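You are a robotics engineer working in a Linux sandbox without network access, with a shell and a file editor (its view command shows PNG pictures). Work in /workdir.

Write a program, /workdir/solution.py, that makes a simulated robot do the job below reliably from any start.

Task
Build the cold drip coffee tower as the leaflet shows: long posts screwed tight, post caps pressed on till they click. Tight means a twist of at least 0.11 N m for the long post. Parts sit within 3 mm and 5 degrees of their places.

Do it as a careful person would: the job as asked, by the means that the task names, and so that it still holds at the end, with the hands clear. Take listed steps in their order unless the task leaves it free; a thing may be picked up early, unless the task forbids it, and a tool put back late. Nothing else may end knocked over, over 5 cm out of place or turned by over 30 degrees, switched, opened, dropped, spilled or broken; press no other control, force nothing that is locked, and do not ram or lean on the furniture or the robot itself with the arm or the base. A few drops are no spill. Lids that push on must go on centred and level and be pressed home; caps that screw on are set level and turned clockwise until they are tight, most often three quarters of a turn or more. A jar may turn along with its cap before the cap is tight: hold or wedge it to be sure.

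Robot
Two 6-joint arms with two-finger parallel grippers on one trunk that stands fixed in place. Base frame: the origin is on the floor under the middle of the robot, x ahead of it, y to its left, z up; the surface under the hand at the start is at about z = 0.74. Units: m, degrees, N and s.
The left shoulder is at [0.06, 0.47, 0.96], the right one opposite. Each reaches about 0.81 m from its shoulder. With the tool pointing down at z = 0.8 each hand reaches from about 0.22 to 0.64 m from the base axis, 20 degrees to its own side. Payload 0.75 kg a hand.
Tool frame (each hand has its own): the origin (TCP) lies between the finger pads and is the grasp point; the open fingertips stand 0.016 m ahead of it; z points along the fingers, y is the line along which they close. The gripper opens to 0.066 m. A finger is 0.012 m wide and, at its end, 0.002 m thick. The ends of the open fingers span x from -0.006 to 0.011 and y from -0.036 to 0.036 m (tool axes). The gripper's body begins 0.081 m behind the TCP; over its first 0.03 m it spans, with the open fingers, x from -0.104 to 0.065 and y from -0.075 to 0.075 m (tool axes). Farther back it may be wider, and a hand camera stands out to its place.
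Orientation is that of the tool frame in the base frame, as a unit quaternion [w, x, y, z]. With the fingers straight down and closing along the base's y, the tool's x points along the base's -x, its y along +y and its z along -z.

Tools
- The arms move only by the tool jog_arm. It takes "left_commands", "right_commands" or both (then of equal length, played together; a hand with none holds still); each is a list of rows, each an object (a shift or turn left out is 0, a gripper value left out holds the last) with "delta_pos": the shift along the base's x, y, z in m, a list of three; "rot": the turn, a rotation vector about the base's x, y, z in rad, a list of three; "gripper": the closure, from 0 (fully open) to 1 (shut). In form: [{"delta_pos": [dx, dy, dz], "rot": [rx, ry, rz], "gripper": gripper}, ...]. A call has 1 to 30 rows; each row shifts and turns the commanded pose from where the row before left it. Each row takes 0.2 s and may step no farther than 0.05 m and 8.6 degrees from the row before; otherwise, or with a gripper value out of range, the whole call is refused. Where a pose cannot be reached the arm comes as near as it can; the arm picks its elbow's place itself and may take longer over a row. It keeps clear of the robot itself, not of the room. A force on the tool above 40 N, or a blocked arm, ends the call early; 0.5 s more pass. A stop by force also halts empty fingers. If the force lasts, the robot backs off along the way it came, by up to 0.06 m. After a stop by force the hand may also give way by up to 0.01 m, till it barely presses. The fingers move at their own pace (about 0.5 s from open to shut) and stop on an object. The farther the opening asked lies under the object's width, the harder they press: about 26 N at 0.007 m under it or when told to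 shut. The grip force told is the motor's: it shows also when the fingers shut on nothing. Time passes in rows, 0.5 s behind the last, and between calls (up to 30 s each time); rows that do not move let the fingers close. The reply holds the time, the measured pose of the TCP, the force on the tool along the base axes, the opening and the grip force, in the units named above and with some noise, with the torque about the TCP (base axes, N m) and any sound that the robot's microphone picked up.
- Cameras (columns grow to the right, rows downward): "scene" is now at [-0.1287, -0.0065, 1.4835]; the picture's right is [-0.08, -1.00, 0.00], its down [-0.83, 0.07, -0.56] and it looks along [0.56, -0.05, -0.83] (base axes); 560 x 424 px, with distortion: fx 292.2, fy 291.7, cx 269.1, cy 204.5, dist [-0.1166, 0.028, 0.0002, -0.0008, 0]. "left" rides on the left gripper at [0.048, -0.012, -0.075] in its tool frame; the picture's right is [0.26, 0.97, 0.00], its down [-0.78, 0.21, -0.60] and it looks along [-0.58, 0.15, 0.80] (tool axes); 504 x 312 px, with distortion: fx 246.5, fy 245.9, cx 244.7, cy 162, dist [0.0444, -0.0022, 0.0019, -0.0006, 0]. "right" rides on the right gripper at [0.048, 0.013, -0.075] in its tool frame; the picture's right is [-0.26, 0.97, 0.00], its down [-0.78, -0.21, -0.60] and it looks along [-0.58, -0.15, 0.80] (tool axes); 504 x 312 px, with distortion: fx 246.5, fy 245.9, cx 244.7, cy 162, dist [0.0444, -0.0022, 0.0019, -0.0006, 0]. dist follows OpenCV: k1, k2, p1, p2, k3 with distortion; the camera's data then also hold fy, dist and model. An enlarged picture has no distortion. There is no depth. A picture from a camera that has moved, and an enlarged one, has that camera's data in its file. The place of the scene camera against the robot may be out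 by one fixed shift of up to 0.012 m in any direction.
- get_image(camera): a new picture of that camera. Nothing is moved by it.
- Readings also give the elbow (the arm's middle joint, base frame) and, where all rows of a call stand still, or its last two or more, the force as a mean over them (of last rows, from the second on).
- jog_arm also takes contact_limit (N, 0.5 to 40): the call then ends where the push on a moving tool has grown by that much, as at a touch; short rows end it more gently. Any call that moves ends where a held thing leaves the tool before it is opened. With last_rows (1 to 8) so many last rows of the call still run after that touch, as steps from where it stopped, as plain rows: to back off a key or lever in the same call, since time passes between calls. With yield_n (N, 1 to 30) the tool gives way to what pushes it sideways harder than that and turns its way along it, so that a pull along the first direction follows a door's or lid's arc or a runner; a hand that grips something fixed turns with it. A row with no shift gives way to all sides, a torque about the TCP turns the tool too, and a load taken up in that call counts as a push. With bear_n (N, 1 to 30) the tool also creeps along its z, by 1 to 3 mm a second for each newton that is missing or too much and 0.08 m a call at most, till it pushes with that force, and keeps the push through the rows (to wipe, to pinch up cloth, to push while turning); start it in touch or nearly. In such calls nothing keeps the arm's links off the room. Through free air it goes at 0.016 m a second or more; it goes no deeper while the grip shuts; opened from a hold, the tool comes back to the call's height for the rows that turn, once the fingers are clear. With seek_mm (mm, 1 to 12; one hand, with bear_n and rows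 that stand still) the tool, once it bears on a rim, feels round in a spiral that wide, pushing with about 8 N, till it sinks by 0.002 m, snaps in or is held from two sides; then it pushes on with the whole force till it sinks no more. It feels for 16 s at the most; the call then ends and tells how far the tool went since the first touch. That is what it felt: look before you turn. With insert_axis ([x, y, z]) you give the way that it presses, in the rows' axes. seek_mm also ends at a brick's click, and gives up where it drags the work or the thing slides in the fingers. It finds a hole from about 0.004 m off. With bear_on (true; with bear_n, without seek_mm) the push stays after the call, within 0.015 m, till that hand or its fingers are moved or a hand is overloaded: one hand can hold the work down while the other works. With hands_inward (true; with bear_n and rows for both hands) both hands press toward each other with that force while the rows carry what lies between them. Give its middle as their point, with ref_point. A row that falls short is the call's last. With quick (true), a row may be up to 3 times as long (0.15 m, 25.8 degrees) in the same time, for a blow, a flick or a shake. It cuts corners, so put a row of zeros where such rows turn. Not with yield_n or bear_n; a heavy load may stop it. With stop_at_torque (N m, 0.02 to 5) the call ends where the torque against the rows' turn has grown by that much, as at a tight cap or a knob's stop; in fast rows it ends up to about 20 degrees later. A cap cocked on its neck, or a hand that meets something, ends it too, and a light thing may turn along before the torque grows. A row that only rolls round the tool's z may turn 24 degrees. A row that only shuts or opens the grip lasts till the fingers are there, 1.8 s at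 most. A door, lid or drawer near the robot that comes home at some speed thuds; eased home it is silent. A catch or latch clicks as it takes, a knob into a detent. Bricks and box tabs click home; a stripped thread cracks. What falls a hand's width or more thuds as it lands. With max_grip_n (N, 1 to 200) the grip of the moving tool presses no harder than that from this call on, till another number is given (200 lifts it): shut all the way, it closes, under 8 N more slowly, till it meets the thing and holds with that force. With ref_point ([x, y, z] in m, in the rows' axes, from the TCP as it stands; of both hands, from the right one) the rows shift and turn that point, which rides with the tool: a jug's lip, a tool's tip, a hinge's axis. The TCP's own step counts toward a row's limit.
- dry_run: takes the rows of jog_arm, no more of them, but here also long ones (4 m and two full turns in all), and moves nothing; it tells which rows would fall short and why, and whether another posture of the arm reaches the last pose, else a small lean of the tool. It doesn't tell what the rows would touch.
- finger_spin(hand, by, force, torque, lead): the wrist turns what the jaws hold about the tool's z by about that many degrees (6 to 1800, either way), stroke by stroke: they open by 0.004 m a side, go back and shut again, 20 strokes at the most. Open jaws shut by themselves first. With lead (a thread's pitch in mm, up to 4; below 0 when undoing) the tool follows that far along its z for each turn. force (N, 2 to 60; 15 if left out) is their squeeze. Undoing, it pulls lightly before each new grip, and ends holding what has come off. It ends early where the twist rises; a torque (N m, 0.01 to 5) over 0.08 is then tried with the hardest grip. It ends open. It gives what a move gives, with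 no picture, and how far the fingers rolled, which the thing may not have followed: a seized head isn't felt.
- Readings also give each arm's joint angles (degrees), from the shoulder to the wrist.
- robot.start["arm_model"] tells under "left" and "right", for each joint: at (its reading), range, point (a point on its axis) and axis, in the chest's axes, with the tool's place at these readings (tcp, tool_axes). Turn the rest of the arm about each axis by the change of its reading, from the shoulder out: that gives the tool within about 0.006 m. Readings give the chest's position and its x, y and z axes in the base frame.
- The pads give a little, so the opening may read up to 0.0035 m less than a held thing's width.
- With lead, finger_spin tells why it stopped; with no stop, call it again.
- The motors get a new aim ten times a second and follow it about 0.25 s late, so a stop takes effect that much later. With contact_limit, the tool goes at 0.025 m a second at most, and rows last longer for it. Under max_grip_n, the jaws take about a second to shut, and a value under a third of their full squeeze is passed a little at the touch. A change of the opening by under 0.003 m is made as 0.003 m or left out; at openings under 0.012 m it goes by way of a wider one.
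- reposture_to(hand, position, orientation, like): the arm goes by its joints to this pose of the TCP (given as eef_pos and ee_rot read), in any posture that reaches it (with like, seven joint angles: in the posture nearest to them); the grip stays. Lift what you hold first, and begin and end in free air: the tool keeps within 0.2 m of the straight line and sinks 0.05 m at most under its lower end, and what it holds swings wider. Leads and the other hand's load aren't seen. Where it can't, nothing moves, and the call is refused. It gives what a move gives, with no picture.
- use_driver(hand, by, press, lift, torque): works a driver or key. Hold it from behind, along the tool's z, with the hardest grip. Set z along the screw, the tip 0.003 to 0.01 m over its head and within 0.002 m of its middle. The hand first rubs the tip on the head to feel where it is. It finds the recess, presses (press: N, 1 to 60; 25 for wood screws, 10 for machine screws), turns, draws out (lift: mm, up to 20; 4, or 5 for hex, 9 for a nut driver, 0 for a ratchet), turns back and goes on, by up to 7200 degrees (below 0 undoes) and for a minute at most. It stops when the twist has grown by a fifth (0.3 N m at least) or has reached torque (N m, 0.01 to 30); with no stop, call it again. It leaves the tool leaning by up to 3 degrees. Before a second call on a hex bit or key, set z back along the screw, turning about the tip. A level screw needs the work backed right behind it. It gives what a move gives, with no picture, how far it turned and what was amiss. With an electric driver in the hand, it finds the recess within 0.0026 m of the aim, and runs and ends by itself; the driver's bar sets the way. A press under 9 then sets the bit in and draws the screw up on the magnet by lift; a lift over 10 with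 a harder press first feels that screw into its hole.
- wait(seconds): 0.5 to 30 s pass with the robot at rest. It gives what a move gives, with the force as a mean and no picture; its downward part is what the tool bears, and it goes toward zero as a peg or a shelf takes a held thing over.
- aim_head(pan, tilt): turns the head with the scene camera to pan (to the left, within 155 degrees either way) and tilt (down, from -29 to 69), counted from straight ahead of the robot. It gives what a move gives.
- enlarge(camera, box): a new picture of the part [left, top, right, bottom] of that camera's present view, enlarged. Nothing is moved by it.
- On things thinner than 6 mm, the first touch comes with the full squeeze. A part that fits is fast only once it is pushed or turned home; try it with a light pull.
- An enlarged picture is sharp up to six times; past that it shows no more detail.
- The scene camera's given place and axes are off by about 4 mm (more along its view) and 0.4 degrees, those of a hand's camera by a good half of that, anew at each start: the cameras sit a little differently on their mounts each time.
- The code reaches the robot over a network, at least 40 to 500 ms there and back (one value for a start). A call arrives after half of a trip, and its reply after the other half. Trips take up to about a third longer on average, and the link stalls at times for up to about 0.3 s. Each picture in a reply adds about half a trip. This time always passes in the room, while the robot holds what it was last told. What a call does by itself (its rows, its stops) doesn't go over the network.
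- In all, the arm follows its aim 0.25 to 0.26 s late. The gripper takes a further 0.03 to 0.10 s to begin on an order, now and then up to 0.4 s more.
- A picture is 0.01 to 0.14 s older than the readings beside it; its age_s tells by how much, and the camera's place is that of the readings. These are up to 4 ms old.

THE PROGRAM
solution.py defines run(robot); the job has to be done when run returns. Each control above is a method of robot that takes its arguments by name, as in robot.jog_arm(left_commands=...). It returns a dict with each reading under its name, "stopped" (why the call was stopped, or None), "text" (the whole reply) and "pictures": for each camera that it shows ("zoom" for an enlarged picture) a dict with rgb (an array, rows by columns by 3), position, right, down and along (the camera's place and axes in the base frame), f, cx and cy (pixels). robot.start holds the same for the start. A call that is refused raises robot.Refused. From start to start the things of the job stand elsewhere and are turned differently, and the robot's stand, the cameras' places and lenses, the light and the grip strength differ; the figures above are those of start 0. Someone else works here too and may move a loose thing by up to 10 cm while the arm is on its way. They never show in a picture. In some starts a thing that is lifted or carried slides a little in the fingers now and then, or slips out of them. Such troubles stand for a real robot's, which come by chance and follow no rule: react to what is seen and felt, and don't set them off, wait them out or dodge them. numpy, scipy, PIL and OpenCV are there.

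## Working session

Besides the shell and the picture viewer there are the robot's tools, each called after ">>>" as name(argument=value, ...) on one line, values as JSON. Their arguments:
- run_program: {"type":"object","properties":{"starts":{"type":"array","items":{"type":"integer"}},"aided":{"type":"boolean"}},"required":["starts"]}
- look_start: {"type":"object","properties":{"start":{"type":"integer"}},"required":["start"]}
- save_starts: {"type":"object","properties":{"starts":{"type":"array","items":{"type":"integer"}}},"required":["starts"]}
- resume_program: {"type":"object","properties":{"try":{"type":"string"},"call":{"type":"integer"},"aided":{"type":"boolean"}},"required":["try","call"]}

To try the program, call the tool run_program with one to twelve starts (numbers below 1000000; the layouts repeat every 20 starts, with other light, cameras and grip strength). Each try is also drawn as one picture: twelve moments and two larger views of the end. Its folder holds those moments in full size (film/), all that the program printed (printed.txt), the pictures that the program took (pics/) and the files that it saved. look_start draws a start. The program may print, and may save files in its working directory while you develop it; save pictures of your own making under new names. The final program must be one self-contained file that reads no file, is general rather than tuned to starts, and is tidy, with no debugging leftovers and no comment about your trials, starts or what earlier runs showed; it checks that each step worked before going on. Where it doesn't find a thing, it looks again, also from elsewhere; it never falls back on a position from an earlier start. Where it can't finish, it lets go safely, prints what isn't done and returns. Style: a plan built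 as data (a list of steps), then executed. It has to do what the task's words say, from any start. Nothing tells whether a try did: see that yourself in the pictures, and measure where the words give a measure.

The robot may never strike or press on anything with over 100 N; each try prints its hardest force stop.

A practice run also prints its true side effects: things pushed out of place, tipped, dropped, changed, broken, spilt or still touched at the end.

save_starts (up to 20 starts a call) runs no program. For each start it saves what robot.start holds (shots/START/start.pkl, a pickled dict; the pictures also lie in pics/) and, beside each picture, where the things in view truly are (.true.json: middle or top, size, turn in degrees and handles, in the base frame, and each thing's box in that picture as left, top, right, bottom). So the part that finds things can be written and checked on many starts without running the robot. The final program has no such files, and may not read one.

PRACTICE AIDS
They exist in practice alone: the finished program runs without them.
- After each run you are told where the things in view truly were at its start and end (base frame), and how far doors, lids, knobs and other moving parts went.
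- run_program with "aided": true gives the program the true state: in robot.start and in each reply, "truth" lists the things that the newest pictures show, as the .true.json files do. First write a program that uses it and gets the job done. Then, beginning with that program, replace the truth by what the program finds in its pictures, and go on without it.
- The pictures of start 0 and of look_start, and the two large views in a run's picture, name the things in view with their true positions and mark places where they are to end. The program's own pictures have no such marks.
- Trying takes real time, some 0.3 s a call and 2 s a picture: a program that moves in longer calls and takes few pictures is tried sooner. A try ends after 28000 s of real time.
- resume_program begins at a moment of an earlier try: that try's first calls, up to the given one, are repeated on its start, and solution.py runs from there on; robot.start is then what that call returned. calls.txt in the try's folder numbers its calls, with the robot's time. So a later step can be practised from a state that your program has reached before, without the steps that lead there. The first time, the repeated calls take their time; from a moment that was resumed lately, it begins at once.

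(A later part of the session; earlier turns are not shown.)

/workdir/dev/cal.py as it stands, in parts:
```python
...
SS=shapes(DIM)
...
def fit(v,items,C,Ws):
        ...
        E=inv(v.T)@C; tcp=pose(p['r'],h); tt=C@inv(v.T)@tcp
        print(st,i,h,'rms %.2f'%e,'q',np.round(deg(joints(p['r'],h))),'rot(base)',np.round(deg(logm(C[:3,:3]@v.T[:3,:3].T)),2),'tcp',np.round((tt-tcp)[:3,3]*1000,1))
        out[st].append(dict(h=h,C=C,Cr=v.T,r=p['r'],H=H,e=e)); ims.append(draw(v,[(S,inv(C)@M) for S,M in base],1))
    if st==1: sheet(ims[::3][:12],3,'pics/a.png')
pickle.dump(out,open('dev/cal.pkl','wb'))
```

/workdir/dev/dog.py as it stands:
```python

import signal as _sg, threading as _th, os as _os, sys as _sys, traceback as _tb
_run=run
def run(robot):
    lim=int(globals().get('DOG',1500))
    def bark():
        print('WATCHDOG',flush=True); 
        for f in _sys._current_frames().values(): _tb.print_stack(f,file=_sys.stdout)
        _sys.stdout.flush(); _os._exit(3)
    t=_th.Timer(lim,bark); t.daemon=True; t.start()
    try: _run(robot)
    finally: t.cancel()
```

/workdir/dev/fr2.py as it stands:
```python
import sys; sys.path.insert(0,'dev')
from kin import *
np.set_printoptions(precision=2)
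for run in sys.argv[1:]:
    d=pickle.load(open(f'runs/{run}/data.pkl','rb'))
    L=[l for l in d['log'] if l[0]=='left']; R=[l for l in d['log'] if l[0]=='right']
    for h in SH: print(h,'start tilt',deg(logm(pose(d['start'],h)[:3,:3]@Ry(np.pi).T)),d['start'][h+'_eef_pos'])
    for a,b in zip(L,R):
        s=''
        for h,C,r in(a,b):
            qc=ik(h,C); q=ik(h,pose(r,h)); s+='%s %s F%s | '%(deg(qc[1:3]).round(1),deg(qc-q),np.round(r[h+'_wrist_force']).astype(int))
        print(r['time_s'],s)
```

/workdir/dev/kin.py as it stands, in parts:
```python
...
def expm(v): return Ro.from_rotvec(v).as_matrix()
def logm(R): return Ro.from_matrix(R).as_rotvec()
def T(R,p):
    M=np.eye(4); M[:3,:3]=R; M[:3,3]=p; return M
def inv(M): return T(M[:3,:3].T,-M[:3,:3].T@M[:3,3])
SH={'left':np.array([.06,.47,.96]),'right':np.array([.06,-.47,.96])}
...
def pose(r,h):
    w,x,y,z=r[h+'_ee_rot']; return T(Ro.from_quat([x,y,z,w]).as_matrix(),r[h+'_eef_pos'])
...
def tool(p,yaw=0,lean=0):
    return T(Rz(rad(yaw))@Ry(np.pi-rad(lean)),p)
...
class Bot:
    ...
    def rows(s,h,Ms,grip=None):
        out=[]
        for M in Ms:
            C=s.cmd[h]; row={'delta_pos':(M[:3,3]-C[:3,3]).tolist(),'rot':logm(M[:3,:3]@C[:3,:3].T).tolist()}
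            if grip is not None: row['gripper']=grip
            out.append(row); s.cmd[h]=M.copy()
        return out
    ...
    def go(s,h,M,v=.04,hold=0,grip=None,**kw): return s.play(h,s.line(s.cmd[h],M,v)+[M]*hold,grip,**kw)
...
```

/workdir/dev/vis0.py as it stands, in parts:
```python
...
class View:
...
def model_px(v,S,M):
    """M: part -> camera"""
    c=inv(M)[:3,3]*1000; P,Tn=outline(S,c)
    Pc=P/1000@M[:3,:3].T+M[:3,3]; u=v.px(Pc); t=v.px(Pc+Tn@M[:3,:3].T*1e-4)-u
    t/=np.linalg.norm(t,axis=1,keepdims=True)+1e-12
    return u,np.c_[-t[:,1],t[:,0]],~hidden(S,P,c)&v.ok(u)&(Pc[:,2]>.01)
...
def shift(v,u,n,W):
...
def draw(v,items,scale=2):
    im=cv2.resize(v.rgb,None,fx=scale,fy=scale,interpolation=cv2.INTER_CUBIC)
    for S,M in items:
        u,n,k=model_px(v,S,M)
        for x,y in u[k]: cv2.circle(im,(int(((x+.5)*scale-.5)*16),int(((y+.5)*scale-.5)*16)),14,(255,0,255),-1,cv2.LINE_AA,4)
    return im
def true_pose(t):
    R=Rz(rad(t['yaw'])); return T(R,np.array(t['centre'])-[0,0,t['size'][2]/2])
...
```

```bash
cd /workdir; python dev/fr2.py 007_start3 | cut -c1-170
```

```text
left start tilt [ 0.8   0.57 -0.34] [0.3387, 0.0982, 1.0046]
right start tilt [-0.69  0.46  0.23] [0.3046, -0.1793, 1.091]
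4.6 [-12.8 125.5] [-0.85 -0.02  0.98  0.88 -1.33 -1.21] F[ 8 -5  1] | [25.2 84.5] [ 0.21  1.01 -1.53 -0.64 -0.24  0.05] F[-7 -5  1] | 
6.0 [-10.8 123.5] [-0.79  0.71  0.46  1.15 -1.24 -1.23] F[-8  3 -3] | [27.2 82.5] [ 0.5   0.69 -1.49 -0.65  0.14  0.67] F[-11 -10  -2] | 
8.1 [-11.2 123.9] [-1.    0.32  0.87  0.82 -1.42 -1.45] F[ 4 -1  3] | [26.8 82.9] [ 0.31  0.31 -1.09 -1.   -0.17  0.46] F[-9 -6 -2] | 
10.3 [-11.6 124.3] [-0.83 -0.03  0.9   1.   -1.26 -1.15] F[ 9 -3  1] | [26.4 83.3] [ 0.2  -0.16 -0.54 -0.99 -0.67  0.69] F[-2 -2 -1] | 
12.5 [-12.  124.7] [-0.7   0.26  0.49  0.73 -1.03 -1.07] F[ 8 -3  1] | [26.  83.7] [ 0.31 -0.48 -0.19 -1.18 -0.57  0.74] F[5 5 0] | 
14.6 [-12.4 125.1] [-0.91  0.18  0.51  0.9  -1.12 -1.13] F[ 8 -3  1] | [25.6 84.1] [ 0.3  -0.86  0.   -1.23 -0.54  0.62] F[11  8  0] | 
16.8 [-12.8 125.5] [-0.89  0.1   0.68  1.   -1.12 -1.3 ] F[ 9 -4  1] | [25.2 84.5] [ 0.21 -1.03 -0.35 -1.25 -0.05  0.42] F[13 11 -1] | 
18.9 [-13.2 125.9] [-0.51 -0.12  0.84  0.57 -1.34 -0.9 ] F[ 7 -4  1] | [24.8 84.9] [ 0.12 -1.21 -0.09 -1.14 -0.21  0.62] F[13 10 -1] | 
21.0 [-13.6 126.3] [-0.56  0.16  0.63  0.62 -1.19 -0.69] F[ 9 -4  2] | [24.4 85.3] [ 0.23 -1.18  0.1  -1.16 -0.46  0.74] F[13 10 -1] | 
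23.1 [-14.  126.7] [-0.74  0.03  0.6   0.56 -0.86 -1.  ] F[ 8 -4  1] | [24.  85.7] [ 0.35 -1.23  0.25 -1.3  -0.55  0.73] F[14 10 -1] | 
25.1 [-14.4 127.1] [-0.96 -0.12  0.62  0.82 -1.18 -1.12] F[ 9 -5  2] | [23.6 86.1] [ 0.33 -1.1   0.05 -1.3  -0.39  0.57] F[14 10 -1] | 
27.2 [-14.8 127.5] [-0.86 -0.22  0.87  0.78 -1.24 -1.28] F[ 8 -3  0] | [23.2 86.5] [ 0.29 -1.4   0.38 -1.04 -0.75  0.8 ] F[12  8 -3] | 
29.4 [-14.4 127.1] [-0.65  0.34  0.32  0.99 -0.68 -0.99] F[ 2  0 -2] | [23.6 86.1] [ 0.56 -0.98  0.02 -0.79 -0.48  1.13] F[ 3  2 -4] | 
31.4 [-14.  126.7] [-0.72  0.66  0.09  1.39 -0.74 -1.05] F[-6  2 -3] | [24.  85.7] [ 0.48 -0.48 -0.44 -0.63 -0.08  0.67] F[ 4  4 -2] | 
33.5 [-13.6 126.3] [-0.57  0.49  0.18  1.15 -0.7  -1.01] F[-7  3 -4] | [24.4 85.3] [ 0.64 -0.11 -0.55 -0.83 -0.25  0.89] F[-8 -6 -3] | 
35.7 [-13.2 125.9] [-0.52  0.73  0.15  0.99 -0.78 -0.85] F[-6  2 -3] | [24.8 84.9] [ 0.56  0.29 -0.67 -0.79 -0.03  0.93] F[-8 -8 -2] | 
37.8 [-12.8 125.5] [-0.72  0.8  -0.08  1.34 -0.49 -1.04] F[-6  3 -3] | [25.2 84.5] [ 0.55  0.58 -1.13 -0.81  0.43  0.56] F[-9 -7 -1] | 
39.9 [-12.4 125.1] [-0.64  0.97 -0.32  1.33 -0.37 -0.8 ] F[-6  2 -2] | [25.6 84.1] [ 0.45  0.23 -0.62 -0.63  0.01  0.57] F[-10  -6  -2] | 
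41.9 [-12.  124.7] [-0.48  0.71 -0.24  1.11 -0.3  -0.77] F[-7  4 -3] | [26.  83.7] [ 0.49  0.26 -0.6  -0.88 -0.03  0.57] F[-11  -9  -2] | 
43.9 [-11.6 124.3] [-0.36  0.72  0.03  0.98 -0.55 -0.67] F[-6  3 -4] | [26.4 83.3] [ 0.45  0.34 -0.68 -0.72 -0.28  0.75] F[-9 -9 -1] | 
46.0 [-11.2 123.9] [-0.5   1.03 -0.27  1.28 -0.3  -0.67] F[-6  2 -3] | [26.8 82.9] [ 0.63  0.49 -0.8  -0.79 -0.11  0.56] F[-10  -9  -1] | 
48.1 [-10.8 123.5] [-0.67  0.53  0.22  1.27 -0.81 -1.27] F[-8  2 -2] | [27.2 82.5] [ 0.35  0.44 -0.81 -0.61 -0.16  0.45] F[-6 -6  0] | 
50.0 [-12.8 125.5] [-0.85 -0.18  0.92  0.61 -1.05 -1.  ] F[ 8 -4  2] | [25.2 84.5] [ 0.32 -1.08 -0.13 -1.16 -0.37  0.49] F[14 10 -1] | 
51.5 [-14.8 127.5] [-0.83 -0.01  1.04  0.7  -1.41 -1.34] F[ 8 -4  2] | [23.2 86.5] [ 0.42 -1.42  0.76 -1.2  -1.19  0.85] F[13 10 -1] | 
52.6 [-14.8 127.5] [-0.87  0.02  0.97  0.82 -1.33 -1.32] F[ 8 -4  1] | [23.2 86.5] [ 0.44 -1.4   0.72 -1.2  -1.17  0.87] F[13 10 -2] | 
53.8 [-14.8 127.5] [-0.88  0.04  0.93  0.82 -1.31 -1.33] F[ 7 -4  2] | [23.2 86.5] [ 0.45 -1.38  0.72 -1.2  -1.18  0.88] F[12  8 -2] | 
54.9 [-14.8 127.5] [-0.87  0.05  0.9   0.82 -1.29 -1.32] F[ 7 -4  1] | [23.2 86.5] [ 0.43 -1.29  0.59 -1.16 -1.03  0.84] F[10  8 -1] | 
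56.1 [-14.8 127.5] [-0.86  0.07  0.89  0.82 -1.29 -1.31] F[ 7 -3  2] | [23.2 86.5] [ 0.44 -1.27  0.58 -1.16 -1.04  0.85] F[11  8 -2] | 
57.3 [-14.8 127.5] [-0.8   0.09  0.88  0.82 -1.31 -1.25] F[ 7 -2  0] | [23.2 86.5] [ 0.44 -1.23  0.56 -1.16 -1.06  0.86] F[10  7 -1] | 
61.3 [ -2.2 109.5] [-0.4   0.8  -0.77  1.63 -0.66 -1.29] F[-8  5 -2] | [ -7.4 115.3] [ 0.07 -0.87  0.77 -0.6  -1.21  0.68] F[9 6 1] | 
62.6 [ -4.2 107.5] [-0.09 -0.66 -0.34  1.46 -0.51 -1.18] F[ 2 -2 -5] | [ -9.4 113.3] [ 0.41 -0.67 -0.6  -1.45 -0.48  1.34] F[ 1  0 -7] | 
64.1 [ -3.8 107.9] [-0.52 -0.22  0.07  1.81 -0.84 -1.47] F[ 2 -1  0] | [ -9.  113.7] [ 0.28 -0.26 -0.23 -1.66 -0.6   1.47] F[ 2  2 -1] | 
65.5 [ -3.4 108.3] [-0.8   0.19  0.35  2.23 -0.85 -1.82] F[0 1 1] | [ -8.6 114.1] [ 0.35  0.13  0.28 -1.77 -0.86  1.59] F[1 1 3] | 
66.9 [ -3.  108.7] [-0.92  0.26  0.69  2.62 -1.09 -2.19] F[0 2 3] | [ -8.2 114.5] [ 0.38  0.2   0.29 -1.84 -0.59  1.68] F[1 2 5] | 
68.4 [ -2.6 109.1] [-0.77  0.17  0.92  2.08 -1.22 -2.29] F[1 0 6] | [ -7.8 114.9] [ 0.3   0.18  0.5  -1.56 -1.    1.4 ] F[0 1 6] | 
69.8 [ -2.2 109.5] [-0.65  0.53  0.44  1.84 -0.85 -1.72] F[1 0 4] | [ -7.4 115.3] [ 0.17  0.28  0.15 -1.39 -0.48  1.15] F[1 0 6] | 
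71.1 [ -1.8 109.9] [-0.63  0.61  0.45  1.75 -0.69 -1.57] F[1 0 5] | [ -7.  115.7] [ 0.17  0.3   0.38 -1.25 -0.76  1.39] F[0 0 3] | 
72.5 [ -1.4 110.3] [-0.98  0.58  0.35  2.35 -0.77 -2.4 ] F[1 0 5] | [ -6.6 116.1] [ 0.32  0.42  0.3  -1.56 -0.7   1.61] F[0 1 5] | 
73.8 [ -1.  110.7] [-0.79  0.54  0.19  2.16 -0.6  -2.24] F[-1  1  3] | [ -6.2 116.5] [-0.03  0.35  0.53 -1.14 -1.05  1.13] F[2 2 6] | 
75.3 [ -0.6 111.1] [-0.7   0.63  0.2   1.78 -0.51 -1.67] F[1 0 5] | [ -5.8 116.9] [ 0.27  0.28  0.44 -1.4  -0.79  1.4 ] F[2 2 6] | 
76.7 [ -0.2 111.5] [-0.97  0.8   0.18  2.21 -0.99 -2.3 ] F[0 0 5] | [ -5.4 117.3] [ 0.33  0.39  0.09 -1.73 -0.56  1.6 ] F[1 2 5] | 
78.0 [ -0.6 111.1] [-0.54  0.4  -0.25  1.72 -0.71 -1.93] F[-4  4 -2] | [ -5.8 116.9] [ 0.75  0.01 -0.39 -1.78 -0.44  1.63] F[-4 -2 -3] | 
79.6 [ -1.  110.7] [-0.58  0.01 -0.46  2.02 -0.52 -1.99] F[ 1  0 -1] | [ -6.2 116.5] [ 0.86 -0.39 -0.21 -2.   -0.96  1.87] F[-4 -2 -6] | 
81.0 [ -1.4 110.3] [-0.4  -0.39 -0.45  1.67 -0.81 -1.78] F[ 0 -1 -7] | [ -6.6 116.1] [ 0.73 -0.81  0.04 -1.91 -1.23  1.72] F[-1 -2 -7] | 
82.4 [ -1.8 109.9] [-0.52 -0.52 -0.23  1.79 -0.99 -1.68] F[ 1 -2 -7] | [ -7.  115.7] [ 0.66 -0.88 -0.19 -1.55 -0.7   1.24] F[ 2  1 -8] | 
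83.8 [ -2.2 109.5] [-0.66 -0.61 -0.03  2.06 -1.19 -2.09] F[ 0 -2 -7] | [ -7.4 115.3] [ 0.82 -0.84 -0.4  -1.91 -0.43  1.64] F[ 1  0 -8] | 
85.2 [ -2.6 109.1] [-0.44 -0.4  -0.38  1.78 -0.73 -1.85] F[ 3 -3 -4] | [ -7.8 114.9] [ 0.45 -0.83 -0.41 -1.18 -0.6   1.15] F[ 0  1 -8] | 
86.5 [ -3.  108.7] [-0.46 -0.8  -0.03  1.84 -0.77 -1.59] F[ 2 -2 -7] | [ -8.2 114.5] [ 0.72 -0.7  -0.23 -1.54 -0.91  1.49] F[ 1  0 -8] | 
87.9 [ -3.4 108.3] [-0.65 -0.54 -0.24  2.26 -0.79 -2.11] F[ 2 -4 -6] | [ -8.6 114.1] [ 0.55 -0.69 -0.32 -1.41 -0.75  1.51] F[ 1 -1 -8] | 
89.2 [ -3.8 107.9] [-0.33 -0.66 -0.21  1.94 -1.05 -1.55] F[ 2 -2 -6] | [ -9.  113.7] [ 0.91 -0.79 -0.06 -1.66 -1.29  1.68] F[ 1  0 -8] | 
90.7 [ -4.2 107.5] [-0.43 -0.55 -0.19  1.83 -0.78 -1.69] F[ 2 -3 -5] | [ -9.4 113.3] [ 0.84 -0.54 -0.31 -2.01 -0.92  2.01] F[ 1  1 -5] | 
91.9 [ -2.2 109.5] [-0.67  0.5   0.5   2.17 -0.92 -1.8 ] F[ 2 -1  5] | [ -7.4 115.3] [ 0.57  0.56  0.83 -1.49 -1.91  1.72] F[1 0 6] | 
93.1 [ -0.2 111.5] [-0.84  0.51  0.6   2.26 -1.   -2.31] F[1 0 4] | [ -5.4 117.3] [ 0.48  0.77  0.79 -1.29 -1.88  1.3 ] F[1 1 6] | 
94.3 [ -0.2 111.5] [-0.85  0.54  0.44  2.24 -0.73 -2.35] F[1 0 5] | [ -5.4 117.3] [ 0.49  0.75  0.61 -1.34 -1.69  1.37] F[1 2 6] | 
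95.5 [ -0.2 111.5] [-0.84  0.54  0.4   2.23 -0.69 -2.34] F[1 1 4] | [ -5.4 117.3] [ 0.49  0.69  0.66 -1.32 -1.81  1.31] F[1 0 5] | 
96.7 [ -0.2 111.5] [-0.83  0.54  0.35  2.23 -0.63 -2.33] F[ 0 -1  5] | [ -5.4 117.3] [ 0.54  0.68  0.58 -1.57 -1.74  1.63] F[-2  0  4] | 
97.8 [ -0.2 111.5] [-0.85  0.49  0.41  2.27 -0.78 -2.33] F[0 2 4] | [ -5.4 117.3] [ 0.48  0.61  0.66 -1.37 -1.86  1.44] F[-2  0  3] | 
99.0 [ -0.2 111.5] [-0.89  0.55  0.33  2.3  -0.77 -2.39] F[0 0 3] | [ -5.4 117.3] [ 0.49  0.62  0.61 -1.38 -1.82  1.46] F[-1 -1  3] | 
103.9 [-30. 150.] [-0.26  1.74  0.83  1.07 -1.76 -0.76] F[ 7 -2 -1] | [-29.8 119.9] [ 0.57  0.18  0.12 -0.55 -0.48  1.02] F[ 1  1 -3] | 
105.3 [-28. 148.] [-0.7   1.93  0.03  1.25 -1.84 -1.28] F[-5  1 -4] | [-27.8 117.9] [ 1.07  0.99 -0.21 -0.49 -0.77  0.88] F[-6 -2 -6] | 
106.7 [-28.4 148.4] [-0.93  1.61  0.45  0.83 -2.   -1.6 ] F[1 1 1] | [-28.2 118.3] [ 0.76  0.59  0.24 -0.8  -1.01  0.69] F[0 1 1] | 
108.2 [-28.8 148.8] [-1.37  1.13  0.84  0.92 -2.05 -1.93] F[ 5 -1  3] | [-28.6 118.7] [ 0.55  0.29  0.6  -0.59 -0.84  0.5 ] F[4 3 5] | 
109.5 [-29.2 149.2] [-1.32  0.96  0.84  1.02 -1.91 -1.76] F[ 7 -1  2] | [-29.  119.1] [ 0.84 -0.1   0.91 -0.94 -1.09  0.92] F[5 3 6] | 
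111.1 [-29.6 149.6] [-1.4   1.01  0.81  1.09 -1.83 -1.95] F[ 7 -1  1] | [-29.4 119.5] [ 0.49 -0.19  1.06 -0.67 -1.06  0.59] F[7 4 5] | 
112.5 [-30. 150.] [-1.29  0.98  0.97  0.65 -1.89 -1.7 ] F[6 0 3] | [-29.8 119.9] [ 0.42  0.1   0.69 -0.83 -0.74  0.53] F[6 3 6] | 
114.0 [-30.4 150.4] [-1.52  0.77  0.88  0.88 -1.82 -1.9 ] F[ 6 -1  1] | [-30.2 120.3] [ 0.59 -0.34  1.05 -0.76 -1.1   0.7 ] F[6 3 6] | 
115.4 [-30.8 150.8] [-1.66  1.04  0.86  0.92 -1.74 -2.14] F[6 1 3] | [-30.6 120.7] [ 0.27 -0.05  0.66 -0.65 -0.61  0.39] F[7 2 7] | 
116.8 [-31.2 151.2] [-1.56  1.38  0.84  0.98 -2.04 -1.79] F[5 0 2] | [-31.  121.1] [ 0.35  0.06  0.51 -0.83 -0.68  0.47] F[6 1 5] | 
118.2 [-31.6 151.6] [-1.92  1.5   0.83  1.2  -2.26 -2.34] F[6 1 2] | [-31.4 121.5] [ 0.32  0.43  0.28 -0.85 -0.39  0.54] F[6 3 6] | 
119.5 [-32. 152.] [-1.29  1.43  0.93  0.73 -2.42 -1.67] F[6 0 3] | [-31.8 121.9] [ 0.46 -0.06  0.69 -0.94 -0.81  0.69] F[7 3 6] | 
121.0 [-31.6 151.6] [-1.48  1.73  0.59  1.15 -2.   -1.88] F[-1  0  1] | [-31.4 121.5] [ 0.81  0.39  0.22 -0.54 -0.39  1.03] F[3 1 1] | 
122.5 [-31.2 151.2] [-1.31  1.81  0.09  1.1  -1.59 -1.73] F[-5 -1 -3] | [-31.  121.1] [ 0.62  0.65 -0.22 -0.37 -0.21  0.85] F[-4 -3 -6] | 
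124.0 [-30.8 150.8] [-1.45  1.62  0.16  1.06 -1.7  -1.54] F[-5  0 -3] | [-30.6 120.7] [ 0.57  0.63 -0.29 -0.36 -0.2   0.69] F[-5 -2 -7] | 
125.4 [-30.4 150.4] [-1.22  1.76  0.02  0.94 -1.37 -1.63] F[-5 -1 -4] | [-30.2 120.3] [ 0.7   0.48 -0.11 -0.29 -0.44  0.81] F[-5 -3 -7] | 
126.7 [-30. 150.] [-1.45  1.53  0.16  1.02 -1.48 -1.59] F[-2  1 -5] | [-29.8 119.9] [ 0.97  0.64 -0.26 -0.65 -0.15  1.08] F[-6 -2 -6] | 
128.1 [-29.6 149.6] [-1.06  1.9  -0.14  1.03 -1.2  -1.25] F[-4  1 -4] | [-29.4 119.5] [ 1.17  0.59 -0.12 -0.55 -0.35  1.16] F[-4 -2 -8] | 
129.5 [-29.2 149.2] [-0.95  1.74  0.11  0.99 -1.6  -1.38] F[-6 -1 -4] | [-29.  119.1] [ 1.    0.58 -0.21 -0.45 -0.34  0.87] F[-5 -3 -6] | 
130.9 [-28.8 148.8] [-0.96  1.66 -0.03  0.91 -1.49 -1.17] F[-4  1 -5] | [-28.6 118.7] [ 0.6   0.64 -0.35 -0.34 -0.23  0.46] F[-5 -3 -7] | 
132.3 [-28.4 148.4] [-1.06  1.76 -0.09  1.06 -1.37 -1.38] F[-6 -1 -4] | [-28.2 118.3] [ 0.68  0.54 -0.1  -0.32 -0.3   0.41] F[-5 -3 -7] | 
133.7 [-28. 148.] [-0.89  1.64 -0.05  0.99 -1.49 -1.23] F[-4  0 -2] | [-27.8 117.9] [ 0.48  0.31 -0.07 -0.19 -0.32  0.21] F[-6 -3 -6] | 
134.9 [-30. 150.] [-1.75  1.17  0.74  0.79 -1.97 -2.01] F[7 0 3] | [-29.8 119.9] [ 0.13 -0.24  0.96 -0.74 -1.06  0.  ] F[7 3 6] | 
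136.1 [-32. 152.] [-1.81  1.33  0.74  0.87 -2.02 -2.05] F[6 0 3] | [-31.8 121.9] [ 0.37 -0.2   0.86 -0.79 -0.76  0.37] F[6 2 7] | 
137.2 [-32. 152.] [-1.85  1.45  0.6   0.99 -1.88 -2.04] F[ 6 -1  2] | [-31.8 121.9] [ 0.31 -0.2   0.8  -0.68 -0.74  0.3 ] F[5 3 6] | 
138.4 [-32. 152.] [-1.85  1.46  0.57  0.99 -1.86 -2.04] F[5 0 2] | [-31.8 121.9] [ 0.36 -0.25  0.8  -0.71 -0.8   0.36] F[5 2 4] | 
139.7 [-32. 152.] [-1.84  1.5   0.53  0.99 -1.85 -2.03] F[5 0 2] | [-31.8 121.9] [ 0.29 -0.22  0.74 -0.71 -0.77  0.28] F[5 3 4] | 
141.0 [-32. 152.] [-1.86  1.41  0.61  1.   -1.96 -2.05] F[6 0 1] | [-31.8 121.9] [ 0.31 -0.19  0.69 -0.71 -0.74  0.3 ] F[4 2 5] | 
142.1 [-32. 152.] [-1.81  1.42  0.58  1.   -1.94 -2.01] F[ 5 -1  0] | [-31.8 121.9] [ 0.3  -0.18  0.65 -0.71 -0.73  0.29] F[4 2 4] | 
```

```bash
cd /workdir; cat > dev/e4.py <<'E'
DOG=600
def run(robot):
    b=Bot(robot)
    p={'left':tool([.46,.47,.97],0,0),'right':tool([.40,-.47,.97],0,0)}
    for h in SH: b.go(h,p[h])
    for s,n,rows in((3,3,1),(.3,12,1),(1,12,1),(3,10,1),(-10,8,1),(-1,8,3),(3,8,4),(.5,8,2)):
        print('step',s,'rows',rows); E=[]
        for i in range(n):
            cm={}
            for h in SH:
                L=[]
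                for k in range(rows):
                    p[h]=p[h].copy(); p[h][1 if h=='left' else 0,3]+=s/1000/rows; L.append(p[h])
                cm[h+'_commands']=b.rows(h,L)
            b.r=robot.jog_arm(**cm)
            E.append(np.concatenate([np.r_[(pose(b.r,h)-p[h])[:3,3]*1000,deg(logm(pose(b.r,h)[:3,:3]@p[h][:3,:3].T))] for h in SH]))
        np.set_printoptions(precision=1); print(np.array(E).T[[0,1,2,3,5,6,7,8,10]])
E
cat dev/kin.py dev/e4.py dev/dog.py > solution.py
cat > dev/cal3.py <<'E'
import sys; sys.path.insert(0,'dev')
src=open('dev/cal.py').read(); exec(src[:src.index('out={}')])
np.set_printoptions(precision=2)
d=pickle.load(open(f'runs/{sys.argv[1]}/data.pkl','rb')); TR=d['start']['truth']
items=[(SS[t['name']],true_pose(t)) for t in TR if 'base' in t['name']]
D=np.eye(4)
for i,p in enumerate(d['pics']):
    v=View(p); h=p['cam']; C=v.T@D
    if i==0:
        u,n,ok=model_px(v,items[0][0],inv(C)@items[0][1]); s=shift(v,u[ok],n[ok],60); c=np.r_[(u[ok].mean(0)-v.c)/v.f,1]; c2=c+np.r_[s/v.f,0]
        C=C@inv(T(expm(np.cross(c,c2)/c.dot(c)),[0,0,0]))
    C,e,H=fit(v,items,C,(8,8,6,5,4,3,2,2,1.5)); D=inv(v.T)@C
    X=inv(C)@items[0][1]; Y=v.T@X
    print(i,'rms %.2f'%e,deg(logm(C[:3,:3]@v.T[:3,:3].T)),(Y-items[0][1])[:3,3]*1000)
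cv2.imwrite('pics/a.png',draw(v,[(S,inv(C)@M) for S,M in items])[:,:,::-1])
E
python dev/cal3.py 007_start3;python dev/cal3.py 007_start6
```

```text
0 rms 0.55 [ 1.2  -0.58  2.38] [ -2.42 -11.9   -3.14]
1 rms 0.32 [ 0.72 -1.78  3.24] [ -3.2  -11.31  -1.51]
2 rms 0.32 [ 0.69 -1.71  3.34] [ -2.85 -11.15  -1.52]
3 rms 0.30 [ 0.55 -1.85  3.3 ] [ -3.01 -10.73  -1.45]
4 rms 0.34 [ 0.49 -1.86  3.28] [ -2.85 -10.41  -1.45]
5 rms 0.32 [ 0.43 -1.8   3.29] [ -2.39 -10.22  -1.33]
6 rms 0.34 [ 0.37 -1.84  3.33] [ -2.43 -10.13  -1.42]
7 rms 0.33 [ 0.37 -1.77  3.34] [-1.92 -9.73 -1.37]
8 rms 0.34 [ 0.28 -1.76  3.35] [-2.02 -9.62 -1.6 ]
9 rms 0.30 [ 0.39 -1.71  3.4 ] [-1.96 -9.44 -1.61]
10 rms 0.32 [ 0.25 -1.79  3.37] [-1.5  -9.06 -1.4 ]
11 rms 0.31 [ 0.3  -1.73  3.4 ] [-1.62 -9.32 -1.35]
12 rms 0.32 [ 0.4  -1.54  3.36] [-1.83 -9.58 -1.72]
13 rms 0.35 [ 0.34 -1.66  3.33] [-2.11 -9.76 -1.55]
14 rms 0.31 [ 0.47 -1.65  3.31] [-2.22 -9.77 -1.73]
15 rms 0.29 [ 0.48 -1.85  3.32] [ -2.82 -10.14  -1.62]
16 rms 0.32 [ 0.5  -1.85  3.33] [ -2.6  -10.32  -1.6 ]
17 rms 0.29 [ 0.51 -1.81  3.26] [ -2.98 -10.55  -1.52]
18 rms 0.31 [ 0.61 -1.81  3.29] [ -3.24 -11.08  -1.48]
19 rms 0.33 [ 0.6  -1.8   3.29] [ -3.44 -11.22  -1.43]
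20 rms 0.33 [ 0.7  -1.76  3.25] [ -3.52 -11.46  -1.61]
0 rms 0.38 [ 2.73 -0.34  1.56] [ 4.28 -7.37  2.11]
1 rms 0.39 [ 2.84 -0.27  1.47] [ 4.55 -7.5   2.16]
2 rms 0.38 [ 2.81 -0.26  1.43] [ 4.27 -7.68  1.84]
3 rms 0.47 [3.09 0.14 1.52] [ 4.57 -7.49  1.85]
4 rms 0.43 [2.98 0.04 1.5 ] [ 4.74 -7.38  1.69]
5 rms 0.49 [2.94 0.21 1.46] [ 4.42 -7.24  1.46]
6 rms 0.44 [2.89 0.12 1.48] [ 4.73 -7.37  1.29]
7 rms 0.46 [2.97 0.33 1.44] [ 4.98 -7.25  1.28]
8 rms 0.47 [2.95 0.38 1.44] [ 4.82 -7.38  1.18]
9 rms 0.46 [2.85 0.72 1.37] [ 4.73 -6.88  0.98]
10 rms 0.47 [2.91 0.82 1.4 ] [ 4.87 -6.78  1.12]
11 rms 0.46 [2.66 0.78 1.42] [ 4.99 -6.79  1.13]
12 rms 0.35 [2.62 2.01 1.48] [ 5.2  -6.86  1.07]
13 rms 0.38 [2.59 1.98 1.54] [ 5.28 -7.18  1.01]
14 rms 0.47 [2.78 0.56 1.41] [ 4.57 -6.75  1.34]
15 rms 0.36 [2.67 2.08 1.49] [ 5.15 -7.09  1.15]
16 rms 0.37 [2.64 2.43 1.36] [ 5.29 -7.37  1.29]
17 rms 0.40 [2.66 2.14 1.48] [ 5.07 -7.54  1.41]
18 rms 0.38 [2.65 2.26 1.37] [ 4.91 -7.54  1.87]
19 rms 0.38 [2.78 2.24 1.45] [ 4.87 -7.62  1.85]
20 rms 0.37 [2.84 2.29 1.41] [ 4.83 -7.75  2.41]
```

>>> run_program(starts=[6], aided=true)

```text
start 6: the program ran to its end; ended at 75 s after 71 calls; force stops 0; side effects: none; picture: runs/008_start6/film.png
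truly, at the start (base frame, m): drip tower base middle [0.421, -0.185, 0.765], turned -89.0 degrees; small carafe middle [0.283, -0.015, 0.781], turned -53.0 degrees; short post middle [0.472, -0.354, 0.794], turned -89.0 degrees; tower shelf middle [0.395, 0.181, 0.754], turned -14.0 degrees; short post middle [0.473, -0.414, 0.794], turned -89.0 degrees; tower shelf middle [0.443, -0.523, 0.754], turned -25.0 degrees; filter cup middle [0.387, 0.037, 0.776], turned 61.0 degrees; stem filter middle [0.312, -0.092, 0.779], turned 71.0 degrees; water cup middle [0.265, -0.414, 0.784], turned 133.0 degrees; wooden lid middle [0.402, -0.364, 0.762], turned -152.0 degrees; long post middle [0.469, -0.014, 0.806], turned -89.0 degrees; post cap middle [0.264, -0.278, 0.757], turned -135.0 degrees; long post middle [0.468, 0.046, 0.806], turned -89.0 degrees; post cap middle [0.295, -0.193, 0.757], turned -69.0 degrees; grey drying mat middle [0.376, -0.185, 0.749], turned -89.0 degrees; coffee tower leaflet middle [0.638, -0.198, 0.873], turned -89.0 degrees
truly, at the end (base frame, m): drip tower base middle [0.421, -0.185, 0.765], turned -89.0 degrees; small carafe middle [0.283, -0.015, 0.781], turned -53.0 degrees; short post middle [0.472, -0.354, 0.794], turned -89.0 degrees; tower shelf middle [0.395, 0.181, 0.754], turned -14.0 degrees; short post middle [0.473, -0.414, 0.794], turned -89.0 degrees; tower shelf middle [0.443, -0.523, 0.754], turned -25.0 degrees; filter cup middle [0.387, 0.037, 0.776], turned 61.0 degrees; stem filter middle [0.312, -0.092, 0.779], turned 71.0 degrees; water cup middle [0.265, -0.414, 0.784], turned 133.0 degrees; wooden lid middle [0.402, -0.364, 0.762], turned -152.0 degrees; long post middle [0.469, -0.014, 0.806], turned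 -89.0 degrees; post cap middle [0.264, -0.278, 0.757], turned -135.0 degrees; long post middle [0.468, 0.046, 0.806], turned -89.0 degrees; post cap middle [0.295, -0.193, 0.757], turned -69.0 degrees; grey drying mat middle [0.376, -0.185, 0.749], turned -89.0 degrees; coffee tower leaflet middle [0.638, -0.198, 0.873], turned -89.0 degrees
 2.8  2.8  3.1]
 [-0.8 -0.8 -0.9 -0.9 -0.9 -0.9 -0.9 -0.9 -0.9 -0.9 -0.9 -0.9]
 [-0.2 -0.2 -0.3 -0.2 -0.2 -0.2 -0.2 -0.2 -0.2 -0.2 -0.2 -0.2]
 [-3.6 -3.5 -3.5 -3.1 -4.  -3.4 -3.1 -3.1 -3.9 -4.2 -3.6 -3.3]
 [ 0.1 -0.1 -0.1  0.1  0.1 -0.1 -0.3  0.1  0.1  0.   0.   0.1]
 [ 1.1  0.5  1.3  1.6  1.2  1.8  0.8  0.4  0.6  0.1  0.9  1.4]
 [ 0.2  0.3  0.2  0.2  0.2  0.2  0.2  0.3  0.3  0.3  0.1  0.1]]
step 3 rows 1
[[-1.7 -1.9 -2.2 -2.2 -2.5 -1.7 -1.9 -2.  -2.3 -2.3]
 [-1.8 -1.3 -2.3 -2.2 -1.7 -2.1 -2.3 -0.7 -1.9 -2.3]
 [ 3.   3.1  3.1  3.   2.4  2.3  2.3  2.4  3.1  3.1]
 [-0.9 -0.9 -0.9 -0.9 -0.9 -0.9 -0.9 -0.9 -1.  -1. ]
 [-0.2 -0.2 -0.2 -0.2 -0.2 -0.2 -0.2 -0.2 -0.2 -0.2]
 [-3.7 -3.8 -3.6 -3.8 -3.6 -3.3 -3.8 -4.  -3.2 -3.8]
 [-0.3 -0.2 -0.2 -0.1 -0.3 -0.3 -0.4 -0.2 -0.4 -0.6]
 [ 0.7  0.6  0.4  0.9  0.   0.2  0.6 -0.1  0.   0.3]
 [ 0.2  0.3  0.2  0.2  0.2  0.2  0.2  0.2  0.2  0.2]]
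step -10 rows 1
[[-1.3 -0.3 -0.2 -0.4 -0.2 -0.4 -0.9 -1.6]
 [-0.4 -0.3 -0.  -0.4 -0.1  0.1  0.6  0.7]
 [ 3.2  3.4  2.5  0.9  0.8  0.5  0.4  0.6]
 [-0.9 -0.9 -1.  -1.  -0.9 -0.9 -0.9 -0.9]
 [-0.3 -0.3 -0.3 -0.2 -0.2 -0.2 -0.2 -0.3]
 [-0.7 -0.4  0.4 -0.7  0.1  0.9 -0.2  0.2]
 [-0.4 -0.2 -0.3  0.   0.2  0.4  0.6  0.8]
 [-4.1 -4.1 -2.9 -2.9 -1.9 -1.  -1.4  0. ]
 [ 1.   1.   1.   0.9  0.9  0.8  0.9  0.8]]
step -1 rows 3
[[-1.4 -1.5 -1.4 -1.3 -1.2 -0.9 -1.2 -1.2]
 [ 1.   1.   0.9  1.3  1.4  1.4  1.5  2.4]
 [ 0.5  0.5  0.7  0.8  0.9  0.9  1.   1.1]
 [-0.9 -0.9 -0.9 -0.9 -0.9 -0.9 -0.9 -0.9]
 [-0.1 -0.1 -0.1 -0.1 -0.1 -0.1 -0.1 -0.1]
 [ 0.3  0.6  0.7  0.7  0.5  0.8  0.8  0.6]
 [ 0.6  0.5  0.6  0.4  0.4  0.2  0.1  0.4]
 [-0.1  0.1 -0.6 -0.4  0.1  0.3 -0.2 -0.6]
 [ 0.7  0.7  0.8  0.8  0.7  0.6  0.8  0.8]]
step 3 rows 4
[[-1.2 -1.2 -0.9 -0.8 -0.4 -0.4 -0.7 -0.6]
 [-0.5 -1.6 -1.6 -2.  -1.8 -1.9 -2.6 -2.8]
 [ 1.1  1.   1.   1.   1.   1.2  1.   1. ]
 [-0.9 -0.9 -0.9 -0.9 -0.9 -0.9 -0.9 -0.9]
 [-0.1 -0.  -0.1 -0.1 -0.1 -0.  -0.1 -0.1]
 [-2.4 -4.  -4.  -3.5 -3.7 -4.8 -4.5 -3.7]
 [ 0.3  0.4  0.1  0.1 -0.2  0.  -0.1 -0.3]
 [-0.5  0.9  2.   1.5  1.9  0.9  1.7  0.9]
 [ 0.7  0.5  0.3  0.3  0.2  0.3  0.2  0.2]]
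step 0.5 rows 2
[[-0.6 -0.7 -0.8 -0.9 -1.  -1.  -0.7 -0.7]
 [-2.2 -2.6 -3.1 -2.2 -2.7 -3.1 -2.6 -3.1]
 [ 0.8  0.7  0.7  0.7  0.7  0.7  0.9  0.9]
 [-0.9 -0.9 -0.9 -1.  -1.  -1.  -1.  -1. ]
 [-0.1 -0.1 -0.1 -0.1 -0.1 -0.1 -0.1 -0.1]
 [-4.  -4.3 -4.7 -5.2 -5.5 -5.  -5.3 -5.7]
 [-0.3 -0.3 -0.3 -0.1 -0.1 -0.2 -0.2 -0.2]
 [ 1.1  1.2  1.4  1.4  1.5  1.3  1.4  1.3]
 [ 0.2  0.2  0.2  0.2  0.2  0.2  0.2  0.2]]
```

```bash
cd /workdir; cat runs/008_start6/printed.txt
```

```text
step 3 rows 1
[[-2.6 -2.5 -2.3]
 [-1.  -2.  -1.7]
 [ 2.3  2.4  2.4]
 [-0.8 -0.8 -0.8]
 [-0.2 -0.2 -0.2]
 [-3.8 -4.  -3.6]
 [ 0.1  0.2  0.2]
 [ 1.2  0.9  1.1]
 [ 0.5  0.5  0.2]]
step 0.3 rows 1
[[-2.2 -2.1 -2.  -1.9 -1.8 -1.8 -1.7 -1.7 -1.6 -1.5 -1.7 -1.7]
 [-2.  -1.  -1.3 -1.6 -1.9 -2.1 -2.4 -1.5 -1.7 -2.  -1.2 -1.5]
 [ 2.4  2.6  2.6  2.6  2.7  2.7  2.7  2.7  2.7  2.8  2.9  2.9]
 [-0.8 -0.8 -0.8 -0.8 -0.8 -0.8 -0.8 -0.8 -0.8 -0.8 -0.8 -0.8]
 [-0.2 -0.2 -0.2 -0.2 -0.2 -0.2 -0.2 -0.2 -0.2 -0.2 -0.2 -0.2]
 [-3.7 -3.5 -3.7 -2.6 -2.7 -2.9 -3.  -3.1 -3.2 -3.4 -3.5 -3.8]
 [ 0.2  0.   0.   0.   0.   0.   0.  -0.1 -0.1 -0.1 -0.1  0. ]
 [ 1.2  0.6  0.8  1.4  1.5  1.6  1.4  1.4  1.5  1.4  1.4  1.5]
 [ 0.2  0.2  0.2  0.1  0.1  0.1  0.2  0.2  0.2  0.2  0.2  0.2]]
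step 1 rows 1
[[-1.5 -1.4 -1.4 -1.3 -1.4 -1.4 -1.4 -1.5 -1.3 -1.6 -1.6 -1.6]
 [-1.1 -2.1 -2.2 -2.  -2.  -1.7 -1.6 -1.4 -1.2 -1.1 -1.9 -0.8]
 [ 2.7  2.8  2.8  3.   2.9  3.1  2.7  2.7  2.9  2.8  2.8  3.1]
 [-0.8 -0.8 -0.9 -0.9 -0.9 -0.9 -0.9 -0.9 -0.9 -0.9 -0.9 -0.9]
 [-0.2 -0.2 -0.3 -0.2 -0.2 -0.2 -0.2 -0.2 -0.2 -0.2 -0.2 -0.2]
 [-3.6 -3.5 -3.5 -3.1 -4.  -3.4 -3.1 -3.1 -3.9 -4.2 -3.6 -3.3]
 [ 0.1 -0.1 -0.1  0.1  0.1 -0.1 -0.3  0.1  0.1  0.   0.   0.1]
 [ 1.1  0.5  1.3  1.6  1.2  1.8  0.8  0.4  0.6  0.1  0.9  1.4]
 [ 0.2  0.3  0.2  0.2  0.2  0.2  0.2  0.3  0.3  0.3  0.1  0.1]]
step 3 rows 1
[[-1.7 -1.9 -2.2 -2.2 -2.5 -1.7 -1.9 -2.  -2.3 -2.3]
 [-1.8 -1.3 -2.3 -2.2 -1.7 -2.1 -2.3 -0.7 -1.9 -2.3]
 [ 3.   3.1  3.1  3.   2.4  2.3  2.3  2.4  3.1  3.1]
 [-0.9 -0.9 -0.9 -0.9 -0.9 -0.9 -0.9 -0.9 -1.  -1. ]
 [-0.2 -0.2 -0.2 -0.2 -0.2 -0.2 -0.2 -0.2 -0.2 -0.2]
 [-3.7 -3.8 -3.6 -3.8 -3.6 -3.3 -3.8 -4.  -3.2 -3.8]
 [-0.3 -0.2 -0.2 -0.1 -0.3 -0.3 -0.4 -0.2 -0.4 -0.6]
 [ 0.7  0.6  0.4  0.9  0.   0.2  0.6 -0.1  0.   0.3]
 [ 0.2  0.3  0.2  0.2  0.2  0.2  0.2  0.2  0.2  0.2]]
step -10 rows 1
[[-1.3 -0.3 -0.2 -0.4 -0.2 -0.4 -0.9 -1.6]
 [-0.4 -0.3 -0.  -0.4 -0.1  0.1  0.6  0.7]
 [ 3.2  3.4  2.5  0.9  0.8  0.5  0.4  0.6]
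 [-0.9 -0.9 -1.  -1.  -0.9 -0.9 -0.9 -0.9]
 [-0.3 -0.3 -0.3 -0.2 -0.2 -0.2 -0.2 -0.3]
 [-0.7 -0.4  0.4 -0.7  0.1  0.9 -0.2  0.2]
 [-0.4 -0.2 -0.3  0.   0.2  0.4  0.6  0.8]
 [-4.1 -4.1 -2.9 -2.9 -1.9 -1.  -1.4  0. ]
 [ 1.   1.   1.   0.9  0.9  0.8  0.9  0.8]]
step -1 rows 3
[[-1.4 -1.5 -1.4 -1.3 -1.2 -0.9 -1.2 -1.2]
 [ 1.   1.   0.9  1.3  1.4  1.4  1.5  2.4]
 [ 0.5  0.5  0.7  0.8  0.9  0.9  1.   1.1]
 [-0.9 -0.9 -0.9 -0.9 -0.9 -0.9 -0.9 -0.9]
 [-0.1 -0.1 -0.1 -0.1 -0.1 -0.1 -0.1 -0.1]
 [ 0.3  0.6  0.7  0.7  0.5  0.8  0.8  0.6]
 [ 0.6  0.5  0.6  0.4  0.4  0.2  0.1  0.4]
 [-0.1  0.1 -0.6 -0.4  0.1  0.3 -0.2 -0.6]
 [ 0.7  0.7  0.8  0.8  0.7  0.6  0.8  0.8]]
step 3 rows 4
[[-1.2 -1.2 -0.9 -0.8 -0.4 -0.4 -0.7 -0.6]
 [-0.5 -1.6 -1.6 -2.  -1.8 -1.9 -2.6 -2.8]
 [ 1.1  1.   1.   1.   1.   1.2  1.   1. ]
 [-0.9 -0.9 -0.9 -0.9 -0.9 -0.9 -0.9 -0.9]
 [-0.1 -0.  -0.1 -0.1 -0.1 -0.  -0.1 -0.1]
 [-2.4 -4.  -4.  -3.5 -3.7 -4.8 -4.5 -3.7]
 [ 0.3  0.4  0.1  0.1 -0.2  0.  -0.1 -0.3]
 [-0.5  0.9  2.   1.5  1.9  0.9  1.7  0.9]
 [ 0.7  0.5  0.3  0.3  0.2  0.3  0.2  0.2]]
step 0.5 rows 2
[[-0.6 -0.7 -0.8 -0.9 -1.  -1.  -0.7 -0.7]
 [-2.2 -2.6 -3.1 -2.2 -2.7 -3.1 -2.6 -3.1]
 [ 0.8  0.7  0.7  0.7  0.7  0.7  0.9  0.9]
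 [-0.9 -0.9 -0.9 -1.  -1.  -1.  -1.  -1. ]
 [-0.1 -0.1 -0.1 -0.1 -0.1 -0.1 -0.1 -0.1]
 [-4.  -4.3 -4.7 -5.2 -5.5 -5.  -5.3 -5.7]
 [-0.3 -0.3 -0.3 -0.1 -0.1 -0.2 -0.2 -0.2]
 [ 1.1  1.2  1.4  1.4  1.5  1.3  1.4  1.3]
 [ 0.2  0.2  0.2  0.2  0.2  0.2  0.2  0.2]]
```

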